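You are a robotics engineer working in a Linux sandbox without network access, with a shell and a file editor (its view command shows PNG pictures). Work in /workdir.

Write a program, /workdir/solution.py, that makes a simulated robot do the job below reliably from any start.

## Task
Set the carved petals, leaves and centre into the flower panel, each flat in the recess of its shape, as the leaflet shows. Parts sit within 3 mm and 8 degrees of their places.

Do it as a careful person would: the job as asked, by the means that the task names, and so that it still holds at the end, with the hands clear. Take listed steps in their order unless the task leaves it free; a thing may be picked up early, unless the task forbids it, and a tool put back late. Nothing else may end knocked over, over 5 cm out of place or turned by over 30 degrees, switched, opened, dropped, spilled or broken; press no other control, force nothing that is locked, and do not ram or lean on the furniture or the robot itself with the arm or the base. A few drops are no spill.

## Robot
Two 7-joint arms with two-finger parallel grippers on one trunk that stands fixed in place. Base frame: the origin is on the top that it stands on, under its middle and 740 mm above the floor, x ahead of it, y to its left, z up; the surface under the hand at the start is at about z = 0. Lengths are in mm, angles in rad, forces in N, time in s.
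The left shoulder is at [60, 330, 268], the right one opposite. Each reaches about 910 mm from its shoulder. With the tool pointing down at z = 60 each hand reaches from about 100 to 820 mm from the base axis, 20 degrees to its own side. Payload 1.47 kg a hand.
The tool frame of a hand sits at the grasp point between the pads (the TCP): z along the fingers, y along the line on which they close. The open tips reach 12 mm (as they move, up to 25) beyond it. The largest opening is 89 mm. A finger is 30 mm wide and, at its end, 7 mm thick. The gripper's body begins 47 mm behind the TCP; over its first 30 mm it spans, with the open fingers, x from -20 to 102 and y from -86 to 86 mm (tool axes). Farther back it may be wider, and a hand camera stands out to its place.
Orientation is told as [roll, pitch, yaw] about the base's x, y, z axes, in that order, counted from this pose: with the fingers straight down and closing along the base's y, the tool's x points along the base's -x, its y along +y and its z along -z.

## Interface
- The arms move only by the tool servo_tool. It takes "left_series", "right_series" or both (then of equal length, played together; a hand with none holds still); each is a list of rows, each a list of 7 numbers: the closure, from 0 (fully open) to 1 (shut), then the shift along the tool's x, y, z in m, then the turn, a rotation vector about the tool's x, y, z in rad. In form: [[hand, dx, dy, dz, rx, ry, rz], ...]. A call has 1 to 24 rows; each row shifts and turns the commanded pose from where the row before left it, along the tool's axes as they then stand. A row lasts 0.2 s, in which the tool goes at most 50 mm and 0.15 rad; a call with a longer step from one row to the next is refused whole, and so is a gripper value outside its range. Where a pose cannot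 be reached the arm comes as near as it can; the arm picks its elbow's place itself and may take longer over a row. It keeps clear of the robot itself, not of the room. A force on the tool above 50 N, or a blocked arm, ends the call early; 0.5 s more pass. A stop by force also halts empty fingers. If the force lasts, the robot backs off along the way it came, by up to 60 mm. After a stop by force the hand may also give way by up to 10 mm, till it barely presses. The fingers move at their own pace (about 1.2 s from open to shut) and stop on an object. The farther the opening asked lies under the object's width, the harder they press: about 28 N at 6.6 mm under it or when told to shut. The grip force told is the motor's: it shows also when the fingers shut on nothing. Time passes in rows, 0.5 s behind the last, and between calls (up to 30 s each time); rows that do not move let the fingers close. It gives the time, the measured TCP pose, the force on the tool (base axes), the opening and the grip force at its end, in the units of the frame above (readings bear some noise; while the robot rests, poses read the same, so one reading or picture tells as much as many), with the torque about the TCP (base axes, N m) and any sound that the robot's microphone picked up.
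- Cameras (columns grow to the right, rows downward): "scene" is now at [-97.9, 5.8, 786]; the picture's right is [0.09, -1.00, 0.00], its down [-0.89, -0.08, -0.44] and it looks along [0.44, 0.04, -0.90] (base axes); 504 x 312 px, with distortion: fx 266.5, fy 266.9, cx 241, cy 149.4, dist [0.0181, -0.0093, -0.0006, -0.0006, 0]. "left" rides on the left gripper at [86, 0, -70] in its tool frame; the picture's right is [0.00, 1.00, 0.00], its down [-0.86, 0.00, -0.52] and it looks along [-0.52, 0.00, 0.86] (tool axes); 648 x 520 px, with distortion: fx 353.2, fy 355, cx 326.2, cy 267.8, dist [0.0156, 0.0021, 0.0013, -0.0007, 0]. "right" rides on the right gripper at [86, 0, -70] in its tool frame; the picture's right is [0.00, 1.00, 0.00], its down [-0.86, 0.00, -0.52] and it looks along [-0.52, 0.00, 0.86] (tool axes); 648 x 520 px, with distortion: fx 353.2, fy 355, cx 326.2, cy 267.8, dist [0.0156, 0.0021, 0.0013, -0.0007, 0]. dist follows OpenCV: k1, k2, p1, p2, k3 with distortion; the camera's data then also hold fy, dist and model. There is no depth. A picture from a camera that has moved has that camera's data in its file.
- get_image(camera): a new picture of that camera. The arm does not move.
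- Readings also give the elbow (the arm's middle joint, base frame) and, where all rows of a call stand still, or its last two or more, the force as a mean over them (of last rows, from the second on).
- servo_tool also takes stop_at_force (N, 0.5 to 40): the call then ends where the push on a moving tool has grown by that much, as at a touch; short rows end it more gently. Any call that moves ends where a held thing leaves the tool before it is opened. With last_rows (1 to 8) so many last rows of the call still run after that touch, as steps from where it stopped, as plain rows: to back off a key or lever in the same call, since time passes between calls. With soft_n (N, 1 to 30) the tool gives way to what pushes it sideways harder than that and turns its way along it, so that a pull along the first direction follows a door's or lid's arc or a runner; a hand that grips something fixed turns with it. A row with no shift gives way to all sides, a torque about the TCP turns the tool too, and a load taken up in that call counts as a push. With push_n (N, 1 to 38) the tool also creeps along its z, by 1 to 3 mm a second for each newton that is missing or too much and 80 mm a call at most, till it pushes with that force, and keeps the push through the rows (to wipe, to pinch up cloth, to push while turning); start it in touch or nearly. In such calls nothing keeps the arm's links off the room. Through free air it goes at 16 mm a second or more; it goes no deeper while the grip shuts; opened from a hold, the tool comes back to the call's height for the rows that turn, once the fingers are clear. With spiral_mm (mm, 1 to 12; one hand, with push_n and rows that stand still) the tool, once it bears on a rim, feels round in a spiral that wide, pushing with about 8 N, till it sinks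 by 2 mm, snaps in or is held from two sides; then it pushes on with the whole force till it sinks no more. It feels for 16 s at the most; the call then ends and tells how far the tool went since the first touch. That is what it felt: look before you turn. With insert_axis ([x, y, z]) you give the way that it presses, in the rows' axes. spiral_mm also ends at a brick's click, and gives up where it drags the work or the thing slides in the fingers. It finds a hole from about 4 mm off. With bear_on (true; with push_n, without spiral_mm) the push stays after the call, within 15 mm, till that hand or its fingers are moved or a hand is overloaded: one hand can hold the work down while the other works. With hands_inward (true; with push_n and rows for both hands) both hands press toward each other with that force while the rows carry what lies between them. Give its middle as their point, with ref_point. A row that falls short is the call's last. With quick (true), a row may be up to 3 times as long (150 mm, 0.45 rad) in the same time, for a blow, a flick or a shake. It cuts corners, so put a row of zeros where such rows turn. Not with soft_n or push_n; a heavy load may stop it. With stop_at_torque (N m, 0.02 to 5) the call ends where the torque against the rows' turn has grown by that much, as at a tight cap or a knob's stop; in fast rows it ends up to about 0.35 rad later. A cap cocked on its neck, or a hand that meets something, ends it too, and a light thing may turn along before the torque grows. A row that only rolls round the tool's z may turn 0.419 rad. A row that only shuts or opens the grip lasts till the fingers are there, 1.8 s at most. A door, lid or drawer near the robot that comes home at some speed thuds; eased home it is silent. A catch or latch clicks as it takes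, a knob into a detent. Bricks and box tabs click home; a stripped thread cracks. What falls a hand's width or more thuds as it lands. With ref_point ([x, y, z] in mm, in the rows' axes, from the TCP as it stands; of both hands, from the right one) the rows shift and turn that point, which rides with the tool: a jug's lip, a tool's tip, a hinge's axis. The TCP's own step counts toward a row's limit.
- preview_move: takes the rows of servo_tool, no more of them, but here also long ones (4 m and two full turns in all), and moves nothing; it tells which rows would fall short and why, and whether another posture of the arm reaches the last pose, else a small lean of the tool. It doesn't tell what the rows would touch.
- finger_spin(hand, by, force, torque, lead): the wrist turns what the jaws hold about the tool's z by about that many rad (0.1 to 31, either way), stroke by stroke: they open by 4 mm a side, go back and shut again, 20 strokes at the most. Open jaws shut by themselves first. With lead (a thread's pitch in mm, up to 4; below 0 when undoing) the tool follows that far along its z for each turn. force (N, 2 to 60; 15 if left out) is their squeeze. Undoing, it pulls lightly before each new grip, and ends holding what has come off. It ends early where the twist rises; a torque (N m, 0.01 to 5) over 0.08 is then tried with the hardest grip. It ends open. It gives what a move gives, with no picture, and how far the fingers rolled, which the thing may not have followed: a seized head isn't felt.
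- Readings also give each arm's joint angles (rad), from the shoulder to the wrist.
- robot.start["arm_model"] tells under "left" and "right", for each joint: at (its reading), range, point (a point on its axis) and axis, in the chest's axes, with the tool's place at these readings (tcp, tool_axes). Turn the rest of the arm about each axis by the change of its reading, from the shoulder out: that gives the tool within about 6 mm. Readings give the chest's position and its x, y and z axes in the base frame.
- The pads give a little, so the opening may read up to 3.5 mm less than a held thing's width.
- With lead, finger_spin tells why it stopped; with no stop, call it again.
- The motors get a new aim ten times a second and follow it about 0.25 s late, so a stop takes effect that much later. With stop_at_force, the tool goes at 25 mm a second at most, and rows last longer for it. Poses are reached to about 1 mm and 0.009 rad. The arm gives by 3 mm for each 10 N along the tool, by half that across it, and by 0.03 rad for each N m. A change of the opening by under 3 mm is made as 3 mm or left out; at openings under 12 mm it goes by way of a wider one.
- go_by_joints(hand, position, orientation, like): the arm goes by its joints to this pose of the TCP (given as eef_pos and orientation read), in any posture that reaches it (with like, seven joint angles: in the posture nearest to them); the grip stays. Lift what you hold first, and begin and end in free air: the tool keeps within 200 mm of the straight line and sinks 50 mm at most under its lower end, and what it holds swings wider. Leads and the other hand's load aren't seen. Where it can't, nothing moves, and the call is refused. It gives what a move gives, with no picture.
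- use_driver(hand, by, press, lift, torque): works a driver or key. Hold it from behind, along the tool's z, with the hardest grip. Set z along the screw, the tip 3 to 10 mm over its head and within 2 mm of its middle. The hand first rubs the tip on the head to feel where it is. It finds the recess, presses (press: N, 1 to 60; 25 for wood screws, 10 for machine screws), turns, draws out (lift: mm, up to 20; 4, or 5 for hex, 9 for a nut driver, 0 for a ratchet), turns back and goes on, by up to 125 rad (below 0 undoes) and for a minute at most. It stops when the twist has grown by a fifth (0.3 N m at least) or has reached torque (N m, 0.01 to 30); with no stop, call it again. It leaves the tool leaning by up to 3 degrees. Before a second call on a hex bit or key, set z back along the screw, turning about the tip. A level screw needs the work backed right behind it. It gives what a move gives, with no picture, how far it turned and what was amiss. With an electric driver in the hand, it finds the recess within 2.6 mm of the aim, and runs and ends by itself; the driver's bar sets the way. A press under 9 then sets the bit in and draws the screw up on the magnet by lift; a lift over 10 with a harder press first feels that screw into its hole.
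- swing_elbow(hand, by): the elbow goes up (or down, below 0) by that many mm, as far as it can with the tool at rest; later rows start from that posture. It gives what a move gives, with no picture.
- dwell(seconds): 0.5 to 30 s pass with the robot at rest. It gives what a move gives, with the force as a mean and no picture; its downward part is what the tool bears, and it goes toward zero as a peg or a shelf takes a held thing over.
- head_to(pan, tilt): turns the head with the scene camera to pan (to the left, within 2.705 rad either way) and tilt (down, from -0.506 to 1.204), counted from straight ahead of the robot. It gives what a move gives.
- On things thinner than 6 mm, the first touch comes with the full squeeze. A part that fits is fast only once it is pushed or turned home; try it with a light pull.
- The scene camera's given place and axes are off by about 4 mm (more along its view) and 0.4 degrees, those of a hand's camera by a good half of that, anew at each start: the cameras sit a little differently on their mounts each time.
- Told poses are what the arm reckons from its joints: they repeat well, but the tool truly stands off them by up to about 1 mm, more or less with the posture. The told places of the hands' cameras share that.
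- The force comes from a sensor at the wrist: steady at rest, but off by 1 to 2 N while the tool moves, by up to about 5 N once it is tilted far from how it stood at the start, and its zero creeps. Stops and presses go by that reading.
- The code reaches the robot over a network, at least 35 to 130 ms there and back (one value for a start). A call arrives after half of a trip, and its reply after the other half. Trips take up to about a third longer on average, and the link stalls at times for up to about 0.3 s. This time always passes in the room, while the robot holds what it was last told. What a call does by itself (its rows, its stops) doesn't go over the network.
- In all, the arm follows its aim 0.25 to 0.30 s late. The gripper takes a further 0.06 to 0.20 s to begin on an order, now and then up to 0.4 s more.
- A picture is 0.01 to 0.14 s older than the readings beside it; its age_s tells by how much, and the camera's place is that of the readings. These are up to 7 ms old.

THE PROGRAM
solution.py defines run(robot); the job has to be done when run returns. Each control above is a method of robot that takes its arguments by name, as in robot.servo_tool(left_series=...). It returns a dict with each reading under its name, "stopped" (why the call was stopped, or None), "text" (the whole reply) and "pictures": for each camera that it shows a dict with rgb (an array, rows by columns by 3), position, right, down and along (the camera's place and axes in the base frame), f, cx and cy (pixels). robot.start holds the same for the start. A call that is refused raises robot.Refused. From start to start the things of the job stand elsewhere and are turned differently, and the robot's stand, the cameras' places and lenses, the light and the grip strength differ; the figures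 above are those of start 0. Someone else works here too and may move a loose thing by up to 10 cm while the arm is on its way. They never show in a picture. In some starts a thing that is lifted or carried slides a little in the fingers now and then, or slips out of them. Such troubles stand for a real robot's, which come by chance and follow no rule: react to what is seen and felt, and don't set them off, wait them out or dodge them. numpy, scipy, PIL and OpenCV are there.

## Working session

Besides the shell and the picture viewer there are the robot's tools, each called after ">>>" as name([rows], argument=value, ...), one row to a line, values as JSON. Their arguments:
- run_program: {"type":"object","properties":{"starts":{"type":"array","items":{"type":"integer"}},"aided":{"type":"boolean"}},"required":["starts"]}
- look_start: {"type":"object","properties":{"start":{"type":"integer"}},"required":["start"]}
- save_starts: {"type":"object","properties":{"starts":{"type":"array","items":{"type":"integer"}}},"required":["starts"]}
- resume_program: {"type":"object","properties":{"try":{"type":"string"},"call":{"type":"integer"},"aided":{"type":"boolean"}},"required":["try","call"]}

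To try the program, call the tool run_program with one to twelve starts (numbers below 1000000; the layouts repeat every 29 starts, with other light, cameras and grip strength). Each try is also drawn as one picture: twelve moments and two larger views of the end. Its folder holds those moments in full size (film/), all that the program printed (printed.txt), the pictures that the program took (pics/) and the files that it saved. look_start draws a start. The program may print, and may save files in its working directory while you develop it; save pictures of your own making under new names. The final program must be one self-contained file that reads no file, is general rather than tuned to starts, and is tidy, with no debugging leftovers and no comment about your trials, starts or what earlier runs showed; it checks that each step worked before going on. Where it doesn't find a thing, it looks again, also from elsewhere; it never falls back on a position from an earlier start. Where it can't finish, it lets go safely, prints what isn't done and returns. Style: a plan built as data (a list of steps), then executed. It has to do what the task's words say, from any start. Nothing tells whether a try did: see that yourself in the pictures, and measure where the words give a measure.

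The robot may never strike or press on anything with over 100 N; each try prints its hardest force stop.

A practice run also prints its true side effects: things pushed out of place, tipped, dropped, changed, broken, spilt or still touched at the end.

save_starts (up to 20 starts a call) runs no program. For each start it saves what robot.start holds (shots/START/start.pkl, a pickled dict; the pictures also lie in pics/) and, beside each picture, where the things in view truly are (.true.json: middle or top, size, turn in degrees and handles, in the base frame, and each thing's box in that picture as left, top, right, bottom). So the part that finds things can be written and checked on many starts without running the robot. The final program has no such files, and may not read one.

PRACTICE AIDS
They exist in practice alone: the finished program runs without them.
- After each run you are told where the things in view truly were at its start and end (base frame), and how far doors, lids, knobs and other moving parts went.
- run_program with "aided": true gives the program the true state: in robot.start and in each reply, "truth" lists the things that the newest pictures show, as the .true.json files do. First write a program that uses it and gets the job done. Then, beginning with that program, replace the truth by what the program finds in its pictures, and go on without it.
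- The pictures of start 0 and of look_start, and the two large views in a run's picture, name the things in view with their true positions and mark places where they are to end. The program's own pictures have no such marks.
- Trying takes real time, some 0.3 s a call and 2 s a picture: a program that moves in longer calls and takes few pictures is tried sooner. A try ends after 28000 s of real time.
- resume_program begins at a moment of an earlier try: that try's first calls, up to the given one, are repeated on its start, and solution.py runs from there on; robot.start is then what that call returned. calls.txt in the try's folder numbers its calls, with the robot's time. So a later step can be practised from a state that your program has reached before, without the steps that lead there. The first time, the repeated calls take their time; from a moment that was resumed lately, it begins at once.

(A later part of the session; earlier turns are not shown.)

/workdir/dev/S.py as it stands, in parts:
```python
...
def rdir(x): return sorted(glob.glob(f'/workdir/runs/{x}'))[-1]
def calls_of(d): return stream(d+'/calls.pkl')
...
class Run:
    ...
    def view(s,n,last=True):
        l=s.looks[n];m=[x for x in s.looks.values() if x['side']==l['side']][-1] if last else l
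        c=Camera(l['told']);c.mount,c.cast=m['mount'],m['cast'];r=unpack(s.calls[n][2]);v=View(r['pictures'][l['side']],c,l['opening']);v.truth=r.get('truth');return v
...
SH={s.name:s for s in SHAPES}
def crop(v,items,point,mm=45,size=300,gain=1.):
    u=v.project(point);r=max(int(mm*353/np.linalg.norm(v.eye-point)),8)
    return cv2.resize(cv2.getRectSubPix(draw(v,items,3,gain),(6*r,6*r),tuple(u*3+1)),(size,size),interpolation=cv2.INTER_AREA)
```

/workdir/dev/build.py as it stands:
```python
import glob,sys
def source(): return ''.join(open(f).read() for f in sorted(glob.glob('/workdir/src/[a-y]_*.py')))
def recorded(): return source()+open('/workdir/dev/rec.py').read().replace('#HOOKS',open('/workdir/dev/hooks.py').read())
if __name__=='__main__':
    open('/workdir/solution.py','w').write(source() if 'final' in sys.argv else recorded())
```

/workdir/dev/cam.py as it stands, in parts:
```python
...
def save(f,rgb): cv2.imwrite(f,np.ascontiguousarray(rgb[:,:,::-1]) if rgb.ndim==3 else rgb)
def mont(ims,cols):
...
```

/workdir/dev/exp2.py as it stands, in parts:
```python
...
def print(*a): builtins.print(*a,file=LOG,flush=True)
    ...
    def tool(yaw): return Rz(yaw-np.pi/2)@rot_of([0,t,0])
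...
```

```bash
cd /workdir/runs; cut -c1-190 018_start1/log.txt | grep -v "first touch"; for s in 0 2 3; do echo == $s; tail -12 018_start$s/log.txt | cut -c1-220;  grep -E "TROUBLE|SEARCH|PREVIEW|NOT IN" 018_start$s/log.txt | cut -c1-200; done
```

```text
survey 62s panel (324.0 -149.7 0.0 y0.0 t0.0) [8, 4, 4, 2, 1] ['[1.4 0.1 -3.9 | 0.0 0.4 -0.1]', '[1.8 -1.3 -4.4 | 0.2 -0.3 0.2]'] t 107.3
#60 t132 MOVE right round petal (480.9 -469.2 -0.1 y-40.8 t0.0) -> 0 w23.1 o41 lean [-0. -0.] twist 0.40/0.41 j3 0.11 (8s) truth-est [ 0.1  0.2 -0.2] yaw -0.2 tilt 0
   hold [-0.3 -0.1 -0.0 | 0.0 0.0 -0.5] w 22.9 truth-est [0.4 0.4 0.6] yaw 0.3 tilt 0
   hold [-0.0 0.7 -0.0 | -0.0 -0.0 -4.0] w 22.9 truth-est [ 0.3 -0.1  0.6] yaw 4.6 tilt 0
   in t145 [-0.3 0.2 -0.4 | -0.2 0.3 0.1] 
   done truth-est [ 0.1 -0.1 -0.5] yaw 4.5 tilt 0
#80 t156 MOVE right round petal (564.5 -480.5 1.1 y-22.3 t0.0) -> 1 w26.5 o44 lean [0. 0.] twist 1.68/1.71 j3 0.08 (4s) truth-est [ 1.5  0.5 -1.4] yaw 0.3 tilt 0
  #83 TROUBLE in grasp the fingers did not close on the round petal
   done truth-est [ 18.2 -18.2  -0.5] yaw -40.5 tilt 0
#90 t170 MOVE right round petal (368.9 -425.3 -0.3 y-48.0 t0.0) -> 1 w23.0 o41 lean [-0. -0.] twist 0.01/-0.02 j3 0.09 (3s) truth-est [0.1 0.3 0. ] yaw -1.0 tilt 0
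   hold [-0.1 -0.1 0.0 | -0.0 -0.0 -0.2] w 22.9 truth-est [ 1.  -0.2  0.4] yaw 0.3 tilt 0
   hold [-0.4 0.3 0.0 | -0.0 -0.0 -2.0] w 22.9 truth-est [-0.2  0.8  0.2] yaw 2.3 tilt 0
   in t186 [-0.3 -0.9 -0.9 | 0.4 -0.6 0.7] SPIRAL
   done truth-est [-0.8 -0.2 -0.5] yaw 2.5 tilt 0
#109 t195 MOVE right round petal (288.8 -395.3 -0.2 y112.1 t0.0) -> 2 w23.0 o41 lean [  0. -10.] twist 0.28/0.21 j3 0.17 (4s) truth-est [ 0.2  0.3 -0.1] yaw -0.1 tilt 0
   hold [-0.3 -0.2 0.0 | 0.0 0.0 -0.5] w 22.9 truth-est [ 0.3  0.2 -0.2] yaw 0.4 tilt 0
   hold [0.2 -0.3 0.0 | 0.0 0.0 0.9] w 22.9 truth-est [-0.1  0.7  0.1] yaw 0.1 tilt 0
   in t212 [-0.5 -0.5 -0.8 | -0.5 -0.2 -0.0] SPIRAL
   done truth-est [-0.2 -0.2 -0.5] yaw 0.5 tilt 0
#132 t229 MOVE right round petal (493.4 -486.3 -0.0 y-18.6 t0.0) -> 3 w26.5 o44 lean [-0. -0.] twist 1.56/1.52 j3 -0.27 (7s) truth-est [ 0.6  0.3 -0.3] yaw 0.6 tilt 0
   hold [0.0 0.2 -0.1 | 0.0 -0.0 1.3] w 26.3 truth-est [ 0.4 -0.1 -0.1] yaw -0.7 tilt 0
   hold [1.1 1.0 -0.1 | -0.0 0.0 1.8] w 26.3 truth-est [-1.3 -1.4 -0.2] yaw -2.4 tilt 0
   in t253 [1.4 0.6 -1.0 | 0.2 -0.1 0.5] SPIRAL
   done truth-est [-0.2 -0.1 -0.5] yaw -4.5 tilt 0
#152 t261 MOVE right round petal (422.1 -475.6 -0.1 y-121.9 t0.0) -> 4 w26.5 o44 lean [-0. -0.] twist 0.18/0.20 j3 -0.42 (3s) truth-est [ 0.9  0.6 -0.2] yaw 0.9 tilt 0
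   hold [-0.1 -0.4 -0.0 | -0.0 0.0 -0.6] w 26.3 truth-est [ 0.3  0.3 -0.3] yaw 1.5 tilt 0
   hold [0.2 -0.2 0.0 | 0.0 -0.0 2.1] w 26.3 truth-est [-0.4 -0.1  0.2] yaw -0.1 tilt 0
   in t273 [0.5 -0.4 -0.2 | -0.2 0.1 0.0] 
   done truth-est [ 0.8 -0.5 -0.5] yaw -0.5 tilt 0
#169 t280 MOVE right round petal (457.8 -205.3 -0.2 y-179.2 t0.0) -> 5 w26.5 o34 lean [-0. -0.] twist 1.85/1.85 j3 0.01 (3s) truth-est [ 0.2  0.3 -0.1] yaw 1.2 tilt 0
   hold [-0.4 0.7 -0.0 | 0.0 0.0 -0.6] w 26.3 truth-est [ 0.7 -0.3 -0.2] yaw 1.7 tilt 0
   hold [0.2 0.2 0.0 | 0.0 -0.0 2.2] w 26.3 truth-est [0.5 0.4 0.8] yaw -0.5 tilt 0
   in t296 [-0.3 -0.6 -0.7 | 0.0 0.0 0.0] SPIRAL
   done truth-est [-0.3 -0.4 -0.5] yaw -0.5 tilt 0
#190 t312 MOVE left round petal (169.7 -299.5 0.5 y-65.2 t0.0) -> 6 w26.5 o44 lean [ -0. -10.] twist -1.62/-1.90 j3 0.59 (7s) truth-est [-0.7 -0.5 -0.8] yaw 1.2 tilt 0
   hold [-1.3 -1.4 -0.0 | -0.0 -0.0 -0.4] w 26.3 truth-est [ 0.2  0.8 -0. ] yaw 1.6 tilt 0
   hold [0.0 0.1 -0.0 | -0.0 -0.0 0.1] w 26.3 truth-est [ 0.4  0.4 -0.9] yaw 1.4 tilt 0
   in t325 [-0.2 -0.4 0.9 | -0.3 -0.1 -0.0] 
   done truth-est [ 0.2  0.5 -0.5] yaw 1.5 tilt 0
  #206 PREVIEW right hand would fall short: row 10, 11, 12, 13, 14, 15, 16, 17, 18, 19, 20 (row 10: the arm would meet the robot's body; short by 40.0 mm and 0.227 rad; another posture of th
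  #207 PREVIEW right hand would fall short: row 13, 14, 15 (row 13: the arm would meet the robot's body; short by 14.0 mm and 0.07 rad; another posture of the arm reaches the last pose)
  #208 PREVIEW right hand would fall short: row 13, 14, 15 (row 13: the arm would meet the robot's body; short by 36.0 mm and 0.017 rad; another posture of the arm reaches the last pose)
  #212 PREVIEW right hand would fall short: row 7, 8, 9, 10, 11, 12, 13, 14, 15, 16, 17, 18, 19, 20 (row 7: the arm would meet the robot's body; short by 25.0 mm and 0.07 rad; another postur
  #213 PREVIEW right hand would fall short: row 10 (row 10: the arm would meet the robot's body; short by 32.0 mm and 0.07 rad; another posture of the arm reaches the last pose)
  #214 PREVIEW right hand would fall short: row 8, 9, 10 (row 8: the arm would meet the robot's body; short by 23.0 mm and 0.0 rad; another posture of the arm reaches the last pose)
#216 t344 MOVE right round petal (89.4 -406.7 -0.5 y-103.4 t0.0) -> (458.9 90.4 0.0 y120.0 t0.0) w23.0 o41 lean [  0. -35.] twist 0.02/0.13 j3 -0.35 (15s) truth-est [0.6 1.7 0.2] yaw -3.6 ti
   hold [-1.0 2.2 0.1 | 0.0 0.0 -2.2] w 22.9 truth-est [ 0.9 -0.8  0.8] yaw -1.5 tilt 0
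   done truth-est [-1.9  0.6 -0.3] yaw -1.0 tilt 0
#235 t378 MOVE left round petal (457.9 91.3 0.0 y118.1 t0.0) -> 7 w26.5 o44 lean [ 0. 43.] twist -2.33/-1.50 j3 1.78 (5s) truth-est [-0.9 -0.3 -0.3] yaw 0.9 tilt 0
   hold [-1.0 -1.2 0.0 | 0.0 0.0 0.4] w 26.3 truth-est [ 0.6  1.2 -0.2] yaw 0.5 tilt 0
   hold [-0.1 -0.1 0.0 | -0.0 0.0 -1.0] w 26.3 truth-est [ 0.9 -0.3 -0. ] yaw 1.3 tilt 0
   in t397 [-0.4 0.0 -0.0 | -0.3 -0.3 0.2] SPIRAL
   done truth-est [ 0.1 -0.5 -0.5] yaw 0.5 tilt 0
#257 t414 MOVE left long petal (419.1 345.7 -0.5 y-89.3 t0.0) -> 9 w32.2 o50 lean [ 0. -0.] twist -1.54/-1.45 j3 0.52 (5s) truth-est [-0.1 -0.7  0.4] yaw -0.7 tilt 0
   hold [0.4 -2.0 0.1 | -0.0 -0.0 -0.1] w 31.8 truth-est [-0.7  1.3  0.4] yaw -0.6 tilt 0
   hold [0.0 -0.1 0.1 | 0.0 0.0 -0.1] w 31.8 truth-est [ 1.8  0.1 -0.2] yaw 0.2 tilt 0
   in t428 [-0.6 -0.4 -0.6 | -0.3 0.3 -0.1] 
   done truth-est [ 0.5 -0.8 -0.3] yaw -0.0 tilt 0
#275 t441 MOVE left long petal (250.0 144.7 -0.3 y66.7 t0.0) -> 8 w32.2 o50 lean [0. 0.] twist 1.18/1.41 j3 0.43 (6s) truth-est [-1.  -0.7  0.2] yaw -0.7 tilt 0
   hold [-0.5 0.5 0.1 | 0.0 -0.0 0.2] w 31.8 truth-est [-0.  -1.1  1. ] yaw 0.0 tilt 0
   hold [-0.1 -0.1 0.1 | 0.0 -0.0 0.1] w 31.8 truth-est [ 0.2 -1.2  0.8] yaw -0.0 tilt 0
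   in t454 [-0.2 -0.0 -0.8 | -0.3 0.3 0.0] 
   done truth-est [ 0.4 -0.9 -0.3] yaw -0.0 tilt 0
#293 t468 MOVE right long petal (141.8 112.9 0.7 y-169.6 t0.0) -> 10 w32.2 o50 lean [-0. -0.] twist 1.20/0.72 j3 1.82 (4s) truth-est [ 0.2 -0.9 -0.8] yaw 0.6 tilt 0
   hold [0.2 -0.2 0.0 | -0.0 0.0 0.4] w 31.8 truth-est [-0.3 -0.1 -0. ] yaw 0.2 tilt 0
   hold [-0.0 0.0 -0.0 | 0.0 -0.0 0.0] w 31.8 truth-est [-0.9  0.4 -0.4] yaw 0.2 tilt 0
   in t486 [0.9 0.2 0.6 | 0.5 0.1 0.5] SPIRAL
   done truth-est [ 0.5  0.3 -0.3] yaw 1.0 tilt 0
#313 t499 MOVE right long petal (138.6 192.9 1.2 y-12.8 t0.0) -> 11 w32.2 o50 lean [ -0. -10.] twist 1.41/0.96 j3 1.96 (4s) truth-est [-0.6 -0.9 -1.3] yaw -0.2 tilt 0
   hold [1.1 -0.4 -0.1 | -0.0 -0.0 -0.1] w 31.8 truth-est [-1.3  1.1 -0.5] yaw -0.1 tilt 0
   hold [-0.0 -0.0 -0.0 | -0.0 -0.0 0.1] w 31.8 truth-est [-0.9  1.5 -0.5] yaw 0.1 tilt 0
   in t517 [0.3 -1.2 0.2 | -0.7 -0.8 1.0] SPIRAL
   done truth-est [-0.6  0.2 -0.3] yaw 1.0 tilt 0
#334 t529 MOVE left short petal (373.6 247.3 -0.6 y-142.1 t0.0) -> 13 w32.2 o50 lean [ 0. -0.] twist -0.92/-0.80 j3 0.38 (4s) truth-est [-0.6 -0.3  0.5] yaw 0.1 tilt 0
   hold [-1.1 -1.7 0.0 | 0.0 -0.0 -0.0] w 31.8 truth-est [0.4 1.4 1.5] yaw 0.2 tilt 0
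   hold [-0.0 -0.2 0.1 | 0.0 -0.0 0.1] w 31.8 truth-est [ 0.4 -0.3  0.8] yaw -0.3 tilt 0
   in t547 [-0.6 0.7 -1.3 | -0.3 0.5 -0.2] SPIRAL
   done truth-est [-0.   0.3 -0.3] yaw 1.0 tilt 0
#354 t561 MOVE left short petal (351.2 184.7 -0.6 y-14.2 t0.0) -> 15 w32.2 o50 lean [ 0. -0.] twist -0.22/-0.02 j3 0.58 (5s) truth-est [-0.2 -0.7  0.5] yaw -0.8 tilt 0
   hold [-1.4 -0.2 0.1 | 0.0 0.0 -0.2] w 31.8 truth-est [ 0.9 -0.   0.6] yaw 0.4 tilt 0
   hold [-0.0 -0.2 0.1 | 0.0 0.0 -0.1] w 31.8 truth-est [ 0.9 -0.7  1. ] yaw 0.0 tilt 0
   in t581 [-1.4 1.1 -0.6 | -1.5 -0.2 -1.5] SPIRAL
   done truth-est [-0.1  1.1 -0.3] yaw -0.0 tilt 0
#374 t599 MOVE right short petal (235.8 311.5 0.4 y155.8 t0.0) -> 14 w32.2 o50 lean [ 0. -0.] twist 1.73/1.93 j3 0.48 (7s) truth-est [ 0.2  0.5 -0.5] yaw 0.2 tilt 0
   hold [0.1 -0.3 -0.1 | -0.0 -0.0 -0.1] w 31.8 truth-est [-0.6  0.2 -0.4] yaw 0.4 tilt 0
   hold [-0.1 0.0 0.0 | -0.0 -0.0 -0.1] w 31.8 truth-est [-0.   0.6 -0.2] yaw 0.2 tilt 0
   in t612 [0.6 -0.4 1.3 | 0.1 0.1 0.2] 
   done truth-est [ 0.4 -0.3 -0.3] yaw 2.0 tilt 0
#394 t627 MOVE left short petal (463.3 -8.0 -0.6 y-75.3 t0.0) -> 12 w32.3 o39 lean [0. 0.] twist 0.88/0.66 j3 0.61 (5s) truth-est [-0.3 -1.   0.5] yaw 0.3 tilt 0
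   hold [-0.6 -0.4 0.0 | 0.0 0.0 0.4] w 31.8 truth-est [ 1.2 -0.8  0.6] yaw -0.1 tilt 0
   hold [0.1 -0.0 0.1 | 0.0 0.0 -0.2] w 31.8 truth-est [1.  0.9 1.1] yaw 0.2 tilt 0
   in t650 [-2.0 -0.1 -0.6 | -0.2 -0.4 0.8] SPIRAL
   done truth-est [-0.4  0.7 -0.3] yaw -0.0 tilt 0
#413 t658 MOVE left leaf (163.0 -87.9 -0.3 y77.9 t0.0) -> 16 w36.2 o54 lean [ 0. -0.] twist 0.45/0.34 j3 0.80 (2s) 
   hold [-0.7 0.4 0.0 | 0.0 -0.0 0.6] w 35.9 
   hold [0.1 -0.0 0.1 | 0.0 0.0 -0.0] w 35.9 
   in t680 [-0.9 -0.0 -1.8 | -0.4 -0.8 -0.5] SPIRAL
   done 
#432 t688 MOVE left leaf (544.1 190.9 -1.1 y57.6 t0.0) -> 17 w36.2 o54 lean [0. 0.] twist -1.30/-1.33 j3 0.11 (3s) 
   hold [0.1 -1.3 0.2 | -0.1 0.0 -0.4] w 35.9 
   hold [0.2 -0.4 0.1 | 0.0 0.0 -0.9] w 35.9 
   in t714 [-1.9 0.5 -1.4 | -0.7 -0.4 -1.6] SPIRAL
   done 
#453 t730 MOVE left centre (165.4 17.1 0.2 y1.1 t0.0) -> 18 w33.3 o51 lean [-0.  0.] twist -0.48/0.02 j3 1.07 (6s) 
   hold [-1.0 0.1 -0.0 | 0.0 0.0 1.8] w 32.9 
   hold [0.0 0.0 -0.1 | -0.0 0.0 -0.7] w 32.9 
   in t744 [-0.2 -1.0 0.1 | -1.3 0.1 -0.1] SPIRAL
   done 
== 0
  #220 PREVIEW left hand would fall short: row 13 (row 13: the arm would meet the other arm; short by 15.0 mm and 0.0 rad; another posture of the arm reaches the last pose)
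#229 t394 MOVE left round petal (87.0 -182.9 1.0 y60.0 t0.0) -> 6 w26.2 o44 lean [  0. -28.] twist -0.79/-1.19 j3 0.91 (13s) truth-est [ 0.9 -0.1 -1.3] yaw -1.0 tilt 0
   hold [1.9 -1.1 -0.2 | 0.0 -0.0 -1.1] w 26.0 truth-est [-1.2  1.1 -1. ] yaw 0.2 tilt 0
   hold [0.4 0.3 -0.2 | -0.0 0.0 1.9] w 26.0 truth-est [ 1.4  0.1 -0.4] yaw -1.4 tilt 0
  #240 t412  ['the left tool went since the first touch: [-0.9, 1.1, -5.5]']
   in t412 [-0.6 0.3 0.6 | 0.2 -0.1 0.1] SPIRAL
   done truth-est [ 0.2  0.9 -0.5] yaw -1.6 tilt 0
#252 t433 MOVE left round petal (383.7 -144.9 -0.1 y59.6 t0.0) -> (108.0 14.7 0.0 y-120.0 t0.0) w25.2 o43 lean [-0. -0.] twist 2.18/1.96 j3 0.53 (7s) truth-est [ 0.3 -1.1 -0.2] yaw -0.6 tilt 0
   hold [0.6 0.7 -0.0 | -0.0 0.0 -1.0] w 24.8 truth-est [-0.2 -0.5  0.4] yaw 0.4 tilt 0
   done truth-est [ 1.   1.3 -0.3] yaw 0.0 tilt 0
  #285 TROUBLE in next_move no round petal stays where it was seen
  #285 TROUBLE in set_part no round petal stays where it was seen
   NOT IN t171 [0.9 3.4 2.2 | 1.4 0.4 2.2] SPIRAL
   NOT IN t186 [-0.3 3.3 1.9 | 1.7 -0.3 1.3] SPIRAL
  #108 TROUBLE in grasp the fingers did not close on the round petal
   NOT IN t270 [0.4 0.2 1.8 | 1.8 -0.3 0.8] SPIRAL
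  #218 PREVIEW left hand would fall short: row 12, 13, 14, 15, 16 (row 12: the arm would meet the other arm; short by 10.0 mm and 0.017 rad; another posture of the arm reaches the last pose)
  #219 PREVIEW left hand would fall short: row 12, 13, 14, 15, 16 (row 12: the arm would meet the other arm; short by 13.0 mm and 0.017 rad; another posture of the arm reaches the last pose)
  #220 PREVIEW left hand would fall short: row 13 (row 13: the arm would meet the other arm; short by 15.0 mm and 0.0 rad; another posture of the arm reaches the last pose)
  #285 TROUBLE in next_move no round petal stays where it was seen
  #285 TROUBLE in set_part no round petal stays where it was seen
== 2
   hold [0.2 -1.3 -0.1 | 0.0 -0.0 1.4] w 26.0 truth-est [ 0.2  0.4 -0.1] yaw -1.9 tilt 0
   hold [-0.0 -0.2 0.0 | 0.0 0.0 -2.6] w 26.0 truth-est [ 0.8  0.7 -0.1] yaw 0.7 tilt 0
  #172 t277  ['the right tool went since the first touch: [-1.4, -1.1, -5.3]']
   in t277 [-0.6 -0.7 0.1 | 0.1 -0.7 -0.1] SPIRAL
   done truth-est [-0.4  0.2 -0.5] yaw 0.3 tilt 0
#180 t285 MOVE right round petal (196.8 -87.6 0.9 y12.5 t0.0) -> 0 w26.5 o34 lean [-0.  0.] twist -0.74/-0.86 j3 0.22 (3s) truth-est [ 0.2 -0.4 -1.2] yaw -0.5 tilt 0
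   hold [0.7 -0.6 -0.1 | -0.0 0.0 -1.4] w 26.5 truth-est [-0.7 -0.3 -1.1] yaw 0.8 tilt 0
   hold [0.1 0.4 -0.0 | -0.0 -0.0 1.6] w 26.5 truth-est [-0.4 -0.  -0.5] yaw -0.2 tilt 0
   in t298 [0.5 0.5 0.7 | 0.1 0.1 0.2] 
   done truth-est [-0.5  0.2 -0.5] yaw -0.7 tilt 0
  #218 TROUBLE in next_move no round petal stays where it was seen
  #218 TROUBLE in set_part no round petal stays where it was seen
  #218 TROUBLE in next_move no round petal stays where it was seen
  #218 TROUBLE in set_part no round petal stays where it was seen
== 3
   hold [-0.2 0.4 0.2 | -0.1 -0.0 0.0] w 36.0 
  #376 t621  ['the right tool went since the first touch: [0.1, -0.8, -1.9]']
   in t621 [0.5 -0.6 -0.0 | 0.3 -0.1 -0.8] SPIRAL
   done 
#385 t636 MOVE left leaf (457.3 114.1 -0.8 y-128.8 t0.0) -> 17 w36.2 o54 lean [ -0. -10.] twist 1.49/1.43 j3 0.42 (5s) 
   hold [-0.4 0.5 0.0 | 0.0 -0.0 -0.3] w 36.0 
   hold [0.0 -0.2 0.1 | 0.1 0.0 -0.0] w 36.0 
  #396 t661  ['the left tool went since the first touch: [-1.4, 1.9, -4.5]']
   in t661 [-1.2 1.2 -0.7 | -0.2 -0.3 -0.6] SPIRAL
   done 
  #419 TROUBLE in next_move no centre stays where it was seen
  #419 TROUBLE in set_part no centre stays where it was seen
  #419 TROUBLE in next_move no centre stays where it was seen
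  #419 TROUBLE in set_part no centre stays where it was seen
```

View /workdir/runs/018_start1/film.png

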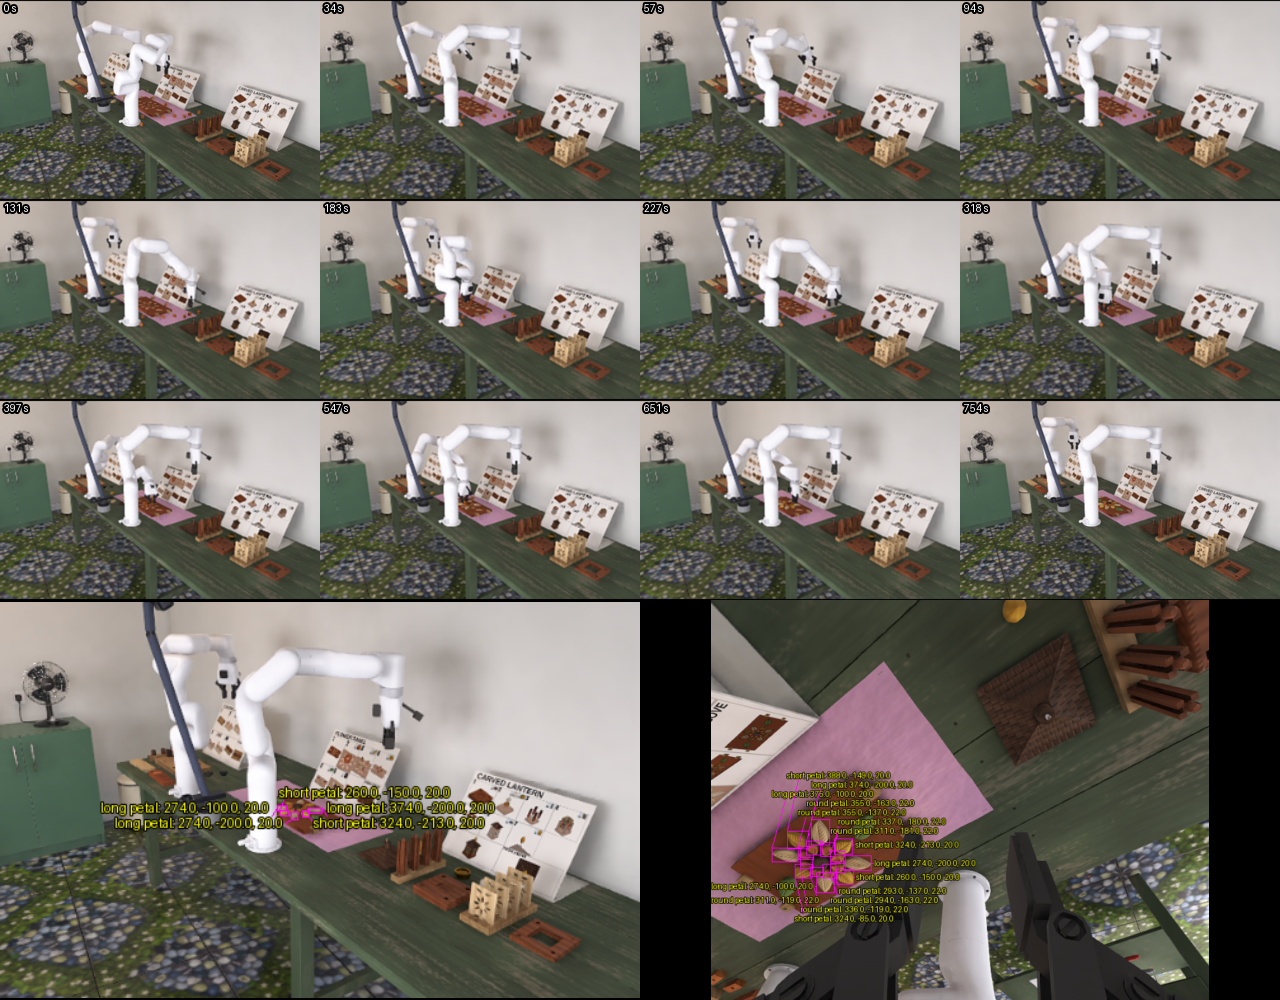

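```bash
cd /workdir/runs && cut -c1-190 018_start0/log.txt | grep -v -E "PREVIEW" | head -52; for s in 2 3; do echo == $s;  grep -E "hold" 018_start$s/log.txt | cut -c1-200 | awk 'NR%2==0'; done
```

```text
survey 63s panel (273.0 -0.1 0.0 y0.1 t0.0) [8, 4, 4, 2, 1] ['[1.4 1.1 2.7 | 0.1 -0.2 0.1]', '[-5.4 -1.2 0.9 | -0.2 0.1 0.2]'] t 104.1
#57 t120 MOVE left round petal (289.4 -272.7 0.3 y165.7 t0.0) -> 2 w23.1 o41 lean [-0.  0.] twist -0.97/-1.09 j3 0.28 (6s) truth-est [ 1.6 -0.3 -0.6] yaw -0.7 tilt 0
   hold [1.1 -0.9 0.0 | 0.0 0.0 -0.5] w 22.8 truth-est [-0.4  0.7 -0.1] yaw -0.2 tilt 0
   hold [0.2 -0.2 0.0 | 0.0 0.0 -0.4] w 22.8 truth-est [ 0.9 -0.  -0.1] yaw 0.5 tilt 0
   in t132 [0.9 -0.4 -0.1 | -0.2 -0.3 -0.0] 
   done truth-est [ 0.8  0.2 -0.5] yaw -0.6 tilt 0
#76 t146 MOVE right round petal (505.0 -385.6 1.7 y165.1 t0.1) -> 3 w26.5 o44 lean [0. 0.] twist -1.44/-1.42 j3 0.18 (4s) truth-est [ 0.  -0.4 -2. ] yaw -1.1 tilt 0
   hold [-0.4 1.6 -0.0 | -0.0 -0.0 -0.1] w 26.5 truth-est [ 0.3 -1.1 -1.7] yaw -1.0 tilt 0
   hold [-0.5 1.4 -0.0 | 0.0 0.0 -1.1] w 26.5 truth-est [ 1.  -1.9 -1.9] yaw 0.1 tilt 1
  #87 t171  ['the right tool went since the first touch: [1.8, 2.2, -4.9]']
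   NOT IN t171 [0.9 3.4 2.2 | 1.4 0.4 2.2] SPIRAL
   hold [-1.0 -0.7 -0.0 | -0.0 -0.0 1.3] w 26.5 truth-est [ 1.7 -1.7 -0.8] yaw -2.0 tilt 6
  #93 t186  ['the right tool went since the first touch: [-0.2, 1.5, -4.8]']
   NOT IN t186 [-0.3 3.3 1.9 | 1.7 -0.3 1.3] SPIRAL
   done truth-est [18.9 18.3 -0.5] yaw -45.6 tilt 0
#105 t200 MOVE right round petal (459.1 -295.2 0.2 y-175.9 t0.0) -> 3 w26.5 o44 lean [-0.  0.] twist -1.57/-1.57 j3 0.36 (3s) truth-est [ 0.9  0.2 -0.5] yaw -1.1 tilt 0
  #108 TROUBLE in grasp the fingers did not close on the round petal
   done truth-est [18.9 18.3 -0.5] yaw -45.6 tilt 0
#118 t215 MOVE right round petal (452.4 -384.8 1.5 y176.1 t0.1) -> 3 w26.5 o44 lean [0. 0.] twist -1.66/-1.67 j3 0.22 (5s) truth-est [ 0.6 -0.2 -1.8] yaw -0.1 tilt 0
   hold [-0.7 0.6 0.0 | -0.0 -0.0 1.0] w 26.5 truth-est [ 0.3 -0.  -1.3] yaw -1.0 tilt 0
   hold [-0.4 0.5 -0.0 | -0.0 -0.0 3.1] w 26.5 truth-est [ 0.9 -1.6 -1.3] yaw -4.9 tilt 1
  #129 t238  ['the right tool went since the first touch: [0.4, 0.8, 0.0]']
   in t238 [1.1 1.5 1.1 | -0.7 -0.6 0.2] SPIRAL
   done truth-est [ 1.9  0.3 -0.5] yaw -3.6 tilt 0
#140 t248 MOVE right round petal (369.7 -375.8 1.6 y-72.2 t0.0) -> 1 w26.5 o44 lean [-0.  0.] twist -0.47/-0.59 j3 0.30 (5s) truth-est [ 0.3  0.8 -1.9] yaw 1.2 tilt 0
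   hold [1.1 0.7 -0.1 | 0.0 0.0 -0.7] w 26.5 truth-est [-0.7 -0.7 -1.3] yaw 0.9 tilt 0
   hold [-0.2 0.3 -0.1 | -0.0 -0.0 -0.1] w 26.5 truth-est [ 0.7 -0.4 -1.2] yaw 1.3 tilt 0
  #151 t270  ['the right tool went since the first touch: [-0.4, -1.3, -4.7]']
   NOT IN t270 [0.4 0.2 1.8 | 1.8 -0.3 0.8] SPIRAL
   hold [0.1 -0.1 -0.1 | -0.0 -0.0 0.2] w 26.5 truth-est [ 1.  -0.4 -1. ] yaw 1.4 tilt 2
   in t274 [-0.2 0.1 1.2 | -0.4 0.0 -0.3] 
   done truth-est [ 0.3  0.2 -0.5] yaw 0.4 tilt 0
#163 t288 MOVE right round petal (486.3 -249.5 1.2 y175.7 t0.1) -> 0 w26.5 o44 lean [-0. -0.] twist 1.84/1.90 j3 0.58 (6s) truth-est [-0.3  0.5 -1.5] yaw 0.3 tilt 0
   hold [0.2 -0.1 -0.1 | 0.0 -0.0 -1.3] w 26.5 truth-est [-0.5  0.3 -1. ] yaw 1.6 tilt 0
   hold [0.0 -0.1 -0.0 | -0.0 0.0 -0.4] w 26.5 truth-est [-0.3 -0.1 -1.3] yaw 1.7 tilt 0
  #175 t312  ['the right tool went since the first touch: [-0.4, -1.2, -0.1]']
   in t312 [0.9 0.3 0.6 | 2.2 -0.8 0.4] SPIRAL
   done truth-est [ 1.2 -0.7 -0.5] yaw 1.4 tilt 0
#183 t321 MOVE right round petal (272.6 -359.4 0.8 y58.5 t0.0) -> 4 w26.2 o44 lean [  0. -10.] twist 0.12/-0.10 j3 0.43 (5s) truth-est [ 0.4  1.4 -1.1] yaw 0.5 tilt 0
   hold [0.7 0.2 -0.1 | -0.0 0.0 2.9] w 26.0 truth-est [0.3 0.  0.2] yaw -1.4 tilt 0
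   hold [-0.2 -0.2 0.1 | 0.0 0.0 -0.3] w 26.0 truth-est [ 1.1  0.7 -0.4] yaw -2.0 tilt 0
   in t337 [0.5 -0.3 1.3 | 0.1 -0.1 0.0] 
   done truth-est [ 0.8 -0.1 -0.5] yaw -1.6 tilt 0
#201 t346 MOVE right round petal (506.9 -388.9 2.0 y161.9 t0.1) -> 5 w23.0 o41 lean [0. 0.] twist -0.34/-0.28 j3 0.50 (4s) truth-est [ 0.1  0.9 -2.3] yaw 0.1 tilt 0
   hold [1.2 0.6 -0.1 | -0.0 0.0 0.2] w 22.4 truth-est [-0.9 -0.2 -2. ] yaw -0.1 tilt 0
   hold [-0.3 0.6 -0.1 | -0.0 -0.0 2.0] w 22.4 truth-est [ 0.9 -1.8 -2.9] yaw -0.6 tilt 0
  #212 t370  ['the right tool went since the first touch: [-0.5, -1.2, -7.1]']
   in t370 [0.1 3.5 2.4 | 6.6 -0.2 1.2] SPIRAL
   done truth-est [ 0.7 -0.1 -0.5] yaw 0.4 tilt 0
#229 t394 MOVE left round petal (87.0 -182.9 1.0 y60.0 t0.0) -> 6 w26.2 o44 lean [  0. -28.] twist -0.79/-1.19 j3 0.91 (13s) truth-est [ 0.9 -0.1 -1.3] yaw -1.0 tilt 0
   hold [1.9 -1.1 -0.2 | 0.0 -0.0 -1.1] w 26.0 truth-est [-1.2  1.1 -1. ] yaw 0.2 tilt 0
   hold [0.4 0.3 -0.2 | -0.0 0.0 1.9] w 26.0 truth-est [ 1.4  0.1 -0.4] yaw -1.4 tilt 0
== 2
   hold [-0.1 1.7 -0.0 | -0.0 -0.0 3.5] w 22.8 truth-est [-0. -1. -1.] yaw -3.9 tilt 0
   hold [0.3 -0.0 -0.0 | 0.0 0.0 -0.9] w 26.5 truth-est [ 0.5  0.9 -0.7] yaw 2.1 tilt 0
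   hold [0.4 1.2 -0.0 | -0.0 0.0 -0.2] w 26.5 truth-est [-1.  -0.8 -0.3] yaw -1.3 tilt 0
   hold [-0.2 1.3 -0.0 | 0.0 0.0 -2.3] w 26.5 truth-est [ 0.2 -0.8  0.3] yaw 0.8 tilt 0
   hold [-0.0 0.1 -0.0 | -0.0 -0.0 1.6] w 26.5 truth-est [ 0.5 -0.  -0.3] yaw -2.6 tilt 0
   hold [-0.0 -0.2 0.0 | 0.0 0.0 -2.6] w 26.0 truth-est [ 0.8  0.7 -0.1] yaw 0.7 tilt 0
   hold [0.1 0.4 -0.0 | -0.0 -0.0 1.6] w 26.5 truth-est [-0.4 -0.  -0.5] yaw -0.2 tilt 0
== 3
   hold [0.0 0.1 0.0 | -0.0 -0.0 0.1] w 22.8 truth-est [ 0.1  0.2 -0.5] yaw 0.3 tilt 0
   hold [0.1 0.3 0.0 | -0.0 -0.0 -0.2] w 26.4 truth-est [ 0.3  0.1 -0.3] yaw -1.1 tilt 0
   hold [-0.1 1.7 -0.0 | 0.0 0.0 -3.1] w 26.4 truth-est [ 0.1 -2.3 -0.9] yaw 1.6 tilt 0
   hold [-0.0 0.2 0.0 | -0.0 -0.0 4.0] w 26.4 truth-est [-0.9  0.3 -1.4] yaw -4.3 tilt 0
   hold [0.2 1.8 0.0 | -0.0 0.0 -1.3] w 22.8 truth-est [-0.4 -1.3  0.3] yaw 2.1 tilt 0
   hold [0.8 -0.1 0.0 | -0.0 0.0 2.0] w 24.8 truth-est [-0.4  0.4  0.5] yaw -1.4 tilt 0
   hold [-0.2 -0.1 0.1 | -0.0 -0.0 -1.2] w 22.8 truth-est [-1.3  0.6  1. ] yaw 0.9 tilt 0
   hold [-0.5 0.4 0.0 | 0.0 -0.0 -2.7] w 26.0 truth-est [ 0.7 -2.2  0.9] yaw 0.2 tilt 1
   hold [0.1 -0.0 0.1 | 0.0 0.0 0.2] w 32.0 truth-est [ 1.3 -0.4  1. ] yaw -0.1 tilt 0
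   hold [0.2 -0.2 0.1 | 0.0 0.0 0.0] w 32.0 truth-est [1.1 0.3 0.3] yaw 0.1 tilt 0
   hold [-0.2 -0.1 0.0 | 0.0 -0.0 0.3] w 32.0 truth-est [-0.4 -0.6  1.2] yaw 0.1 tilt 1
   hold [-0.0 0.0 0.0 | 0.0 -0.0 0.1] w 32.0 truth-est [-0.7  0.5 -0.1] yaw 0.2 tilt 0
   hold [-0.1 -0.1 0.0 | 0.0 0.0 0.0] w 32.0 truth-est [0.9 0.6 0.1] yaw 0.1 tilt 0
   hold [0.1 -0.0 -0.1 | -0.0 -0.0 -0.8] w 32.0 truth-est [0.8 0.2 0.4] yaw 1.1 tilt 0
   hold [-0.3 0.1 -0.1 | 0.0 -0.0 -0.7] w 32.0 truth-est [0.9 1.2 0.1] yaw -0.1 tilt 0
   hold [-0.1 -0.1 -0.2 | 0.0 0.0 -1.8] w 32.0 truth-est [-0.2  0.6  1.1] yaw -0.8 tilt 0
   hold [-0.2 0.4 0.2 | -0.1 -0.0 0.0] w 36.0 
   hold [0.0 -0.2 0.1 | 0.1 0.0 -0.0] w 36.0 
```

```bash
cd /workdir/runs && grep -B4 -A3 -E "left the tool" 012_start0/log.txt 013_start0/log.txt | cut -c1-260; cd ../dev; python - <<'EOF'
from S import *
for run in ('012_start0','013_start0'):
  try: C=calls_of(rdir(run))
  except Exception as e: print(e);continue
  for n,(name,k,r) in enumerate(C):
    if name=='servo_tool' and 'left the tool' in (r['stopped'] or ''):
        s='left' if 'left_series' in k else 'right'
        for i in range(n-6,n+1):
            nm,kk,rr=C[i]
            if nm=='servo_tool': print(run,i,rr['clock'],len(kk[s+'_series']),rr[s+'_eef_pos'],rr[s+'_orientation'],rr[s+'_gripper_width'],rr[s+'_grasp_force'],kk[s+'_series'][0][0])
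        print([l for l in r['text'].split('\n') if 'sound' in l or 'thud' in l or 'stopped' in l])
EOF
```

```text
012_start0/log.txt-   in t209 [0.5 0.5 0.3 | 0.1 0.0 -0.2] 
012_start0/log.txt-   done truth-est [ 0.7  0.1 -0.5] yaw -1.6 tilt 0
012_start0/log.txt-#96 t224 MOVE right round petal (485.9 -249.5 1.4 y176.4 t0.0) -> 3 w23.0 o41 lean [-0.  0.] twist -0.28/-0.31 j3 -0.53 (9s) truth-est [ 0.1  0.5 -1.7] yaw -0.4 tilt 0
012_start0/log.txt-   hold [0.9 1.0 -0.1 | -0.0 0.0 1.5] w 22.8 truth-est [ 0.3 -0.6 -1.8] yaw -1.9 tilt 0
012_start0/log.txt:  #102 t231 stopped in row 6 (right hand): the held thing left the tool; the commanded pose is now the measured one []
012_start0/log.txt:  #102 TROUBLE in carry_out the right hand stopped in row 6 (right hand): the held thing left the tool; the commanded pose is now the measured one
012_start0/log.txt-Traceback (most recent call last):
012_start0/log.txt-  File "solution.py", line 1336, in run
012_start0/log.txt-    try: _run(_R[0])
--
012_start0/log.txt-    arm.follow(legs, 30)
012_start0/log.txt-    ~~~~~~~~~~^^^^^^^^^^
012_start0/log.txt-  File "solution.py", line 764, in follow
012_start0/log.txt-    raise Trouble(f"the {self.side} hand {stopped}")
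012_start0/log.txt:<run_path>.Trouble: the right hand stopped in row 6 (right hand): the held thing left the tool; the commanded pose is now the measured one
012_start0/log.txt-
--
013_start0/log.txt-  #108 TROUBLE in next_move the right hand did not arrive
013_start0/log.txt-  #108 TROUBLE in set_part the right hand did not arrive
013_start0/log.txt-#116 t207 MOVE right round petal (370.0 -375.7 1.7 y-72.8 t0.1) -> 1 w26.5 o44 lean [-0.  0.] twist -0.45/0.28 j3 -1.24 (4s) truth-est [ 0.   0.7 -2. ] yaw 1.8 tilt 0
013_start0/log.txt-   hold [1.2 0.7 -0.1 | -0.0 0.0 0.6] w 26.5 truth-est [-0.8 -0.5 -1.8] yaw 0.2 tilt 0
013_start0/log.txt:  #122 t216 stopped in row 15 (right hand): the held thing left the tool; the commanded pose is now the measured one []
013_start0/log.txt-  #122 TROUBLE in deliver a part slipped out of the right hand
013_start0/log.txt-   SEARCH [307.72 -67.71   0.  ] missing True [([244.0, 16.0, 26.0], 63), ([311.0, -95.0, 28.0], 180), ([262.0, 31.0, 22.0], 0), ([384.0, -146.0, 10.0], 0), ([261.0, -31.0, 25.0], 147)]
013_start0/log.txt-   done truth-est [-23.9   0.   -0.5] yaw 44.5 tilt 0
012_start0 96 223.7 1 [475.2, -253.9, 99.7] [-0.002, -0.002, -2.683] 41.2 0.1 0.5378348147990453
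012_start0 97 224.9 3 [475.1, -253.8, 56.7] [-0.002, -0.004, -2.683] 41.2 0.1 0.5378348147990453
012_start0 98 226.7 6 [475.3, -253.5, 34.6] [-0.002, -0.002, -2.683] 41.2 0.0 0.5378348147990453
012_start0 99 228.1 1 [475.3, -253.5, 34.5] [-0.002, -0.002, -2.683] 22.8 28.2 0.8756726526368832
012_start0 100 229.2 3 [475.4, -254.7, 82.7] [-0.002, -0.002, -2.683] 22.8 27.6 0.8756726526368832
012_start0 102 231.1 24 [475.3, -253.5, 218.5] [-0.002, 0.002, -2.683] 11.2 0.1 0.8756726526368832
['heard: thud', 'stopped in row 6 (right hand): the held thing left the tool; the commanded pose is now the measured one']
013_start0 116 206.9 1 [365.4, -376.9, 100.2] [0.0, 0.002, -2.84] 44.8 0.2 0.49887387387387383
013_start0 117 208.1 3 [365.2, -376.8, 57.3] [0.0, 0.0, -2.838] 44.8 0.1 0.49887387387387383
013_start0 118 209.8 6 [365.3, -376.7, 35.3] [0.0, 0.0, -2.838] 44.8 0.0 0.49887387387387383
013_start0 119 211.2 1 [365.3, -376.8, 35.3] [0.0, 0.0, -2.838] 26.5 27.4 0.8367117117117118
013_start0 120 212.4 3 [365.0, -376.7, 80.2] [0.0, 0.002, -2.838] 26.5 27.6 0.8367117117117118
013_start0 122 216.2 20 [310.2, -71.9, 80.7] [0.004, 0.002, -1.009] 14.8 0.1 0.8367117117117118
['stopped in row 15 (right hand): the held thing left the tool; the commanded pose is now the measured one']
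```

```bash
cd /workdir/dev && export OMP_NUM_THREADS=1 OPENBLAS_NUM_THREADS=1 && cat cam.py | grep -A8 "def mont\|def save" && python - <<'EOF'
from S import *
ims=[]
for run,idx in (('018_start0',(2,3,5,6)),('018_start3',(4,5,6,7)),('018_start1',(18,19,34,35))):
    R=Run(run);H=[n for n in R.notes if n['kind']=='hold']
    for i in idx:
        h=H[i];v=R.view(h['n']);sh=SH[h['shape']]
        ims.append(crop(v,[(sh,v.tool@h['held'])],(v.tool@h['held'])[:3,3]+[0,0,8],38,300))
save(np.vstack([np.hstack(ims[i:i+4]) for i in (0,4,8)]),'o.png')
EOF
```

```text
def save(f,rgb): cv2.imwrite(f,np.ascontiguousarray(rgb[:,:,::-1]) if rgb.ndim==3 else rgb)
def mont(ims,cols):
    h=max(i.shape[0] for i in ims);w=max(i.shape[1] for i in ims)
    rows=(len(ims)+cols-1)//cols
    M=np.zeros((rows*h,cols*w,3),np.uint8)
    for i,im in enumerate(ims):
        if im.ndim==2: im=np.dstack([im]*3)
        M[i//cols*h:i//cols*h+im.shape[0],i%cols*w:i%cols*w+im.shape[1]]=im
    return MTraceback (most recent call last):
  File "<stdin>", line 8, in <module>
  File "/workdir/dev/cam.py", line 30, in save
    def save(f,rgb): cv2.imwrite(f,np.ascontiguousarray(rgb[:,:,::-1]) if rgb.ndim==3 else rgb)
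                                                                          ^^^^^^^^
AttributeError: 'str' object has no attribute 'ndim'
```

View /workdir/dev/o.png

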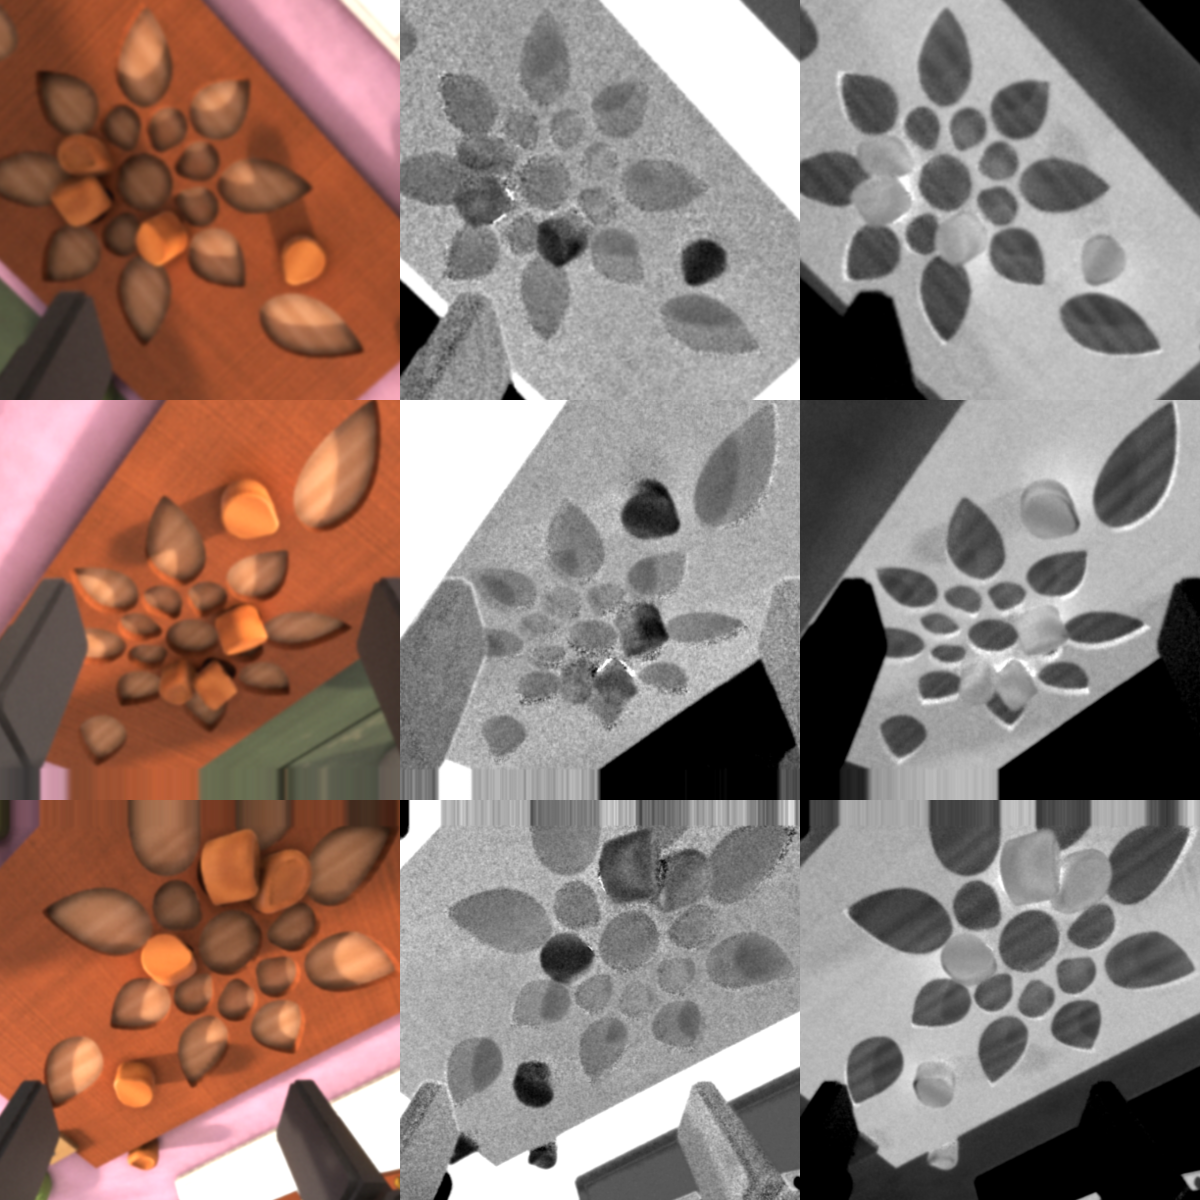

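```bash
cd /workdir/dev && export OMP_NUM_THREADS=1 OPENBLAS_NUM_THREADS=1 && python - <<'EOF'
from S import *
ims=[]
for run,idx in (('018_start0',(2,3,5,6)),('018_start3',(4,5,6,7)),('018_start1',(18,19,34,35))):
    R=Run(run);H=[n for n in R.notes if n['kind']=='hold']
    for i in idx:
        h=H[i];v=R.view(h['n']);sh=SH[h['shape']]
        ims.append(crop(v,[(sh,v.tool@h['held'])],(v.tool@h['held'])[:3,3]+[0,0,8],38,280))
save('o.png',mont(ims,4))
EOF
```

```text
(no output)
```

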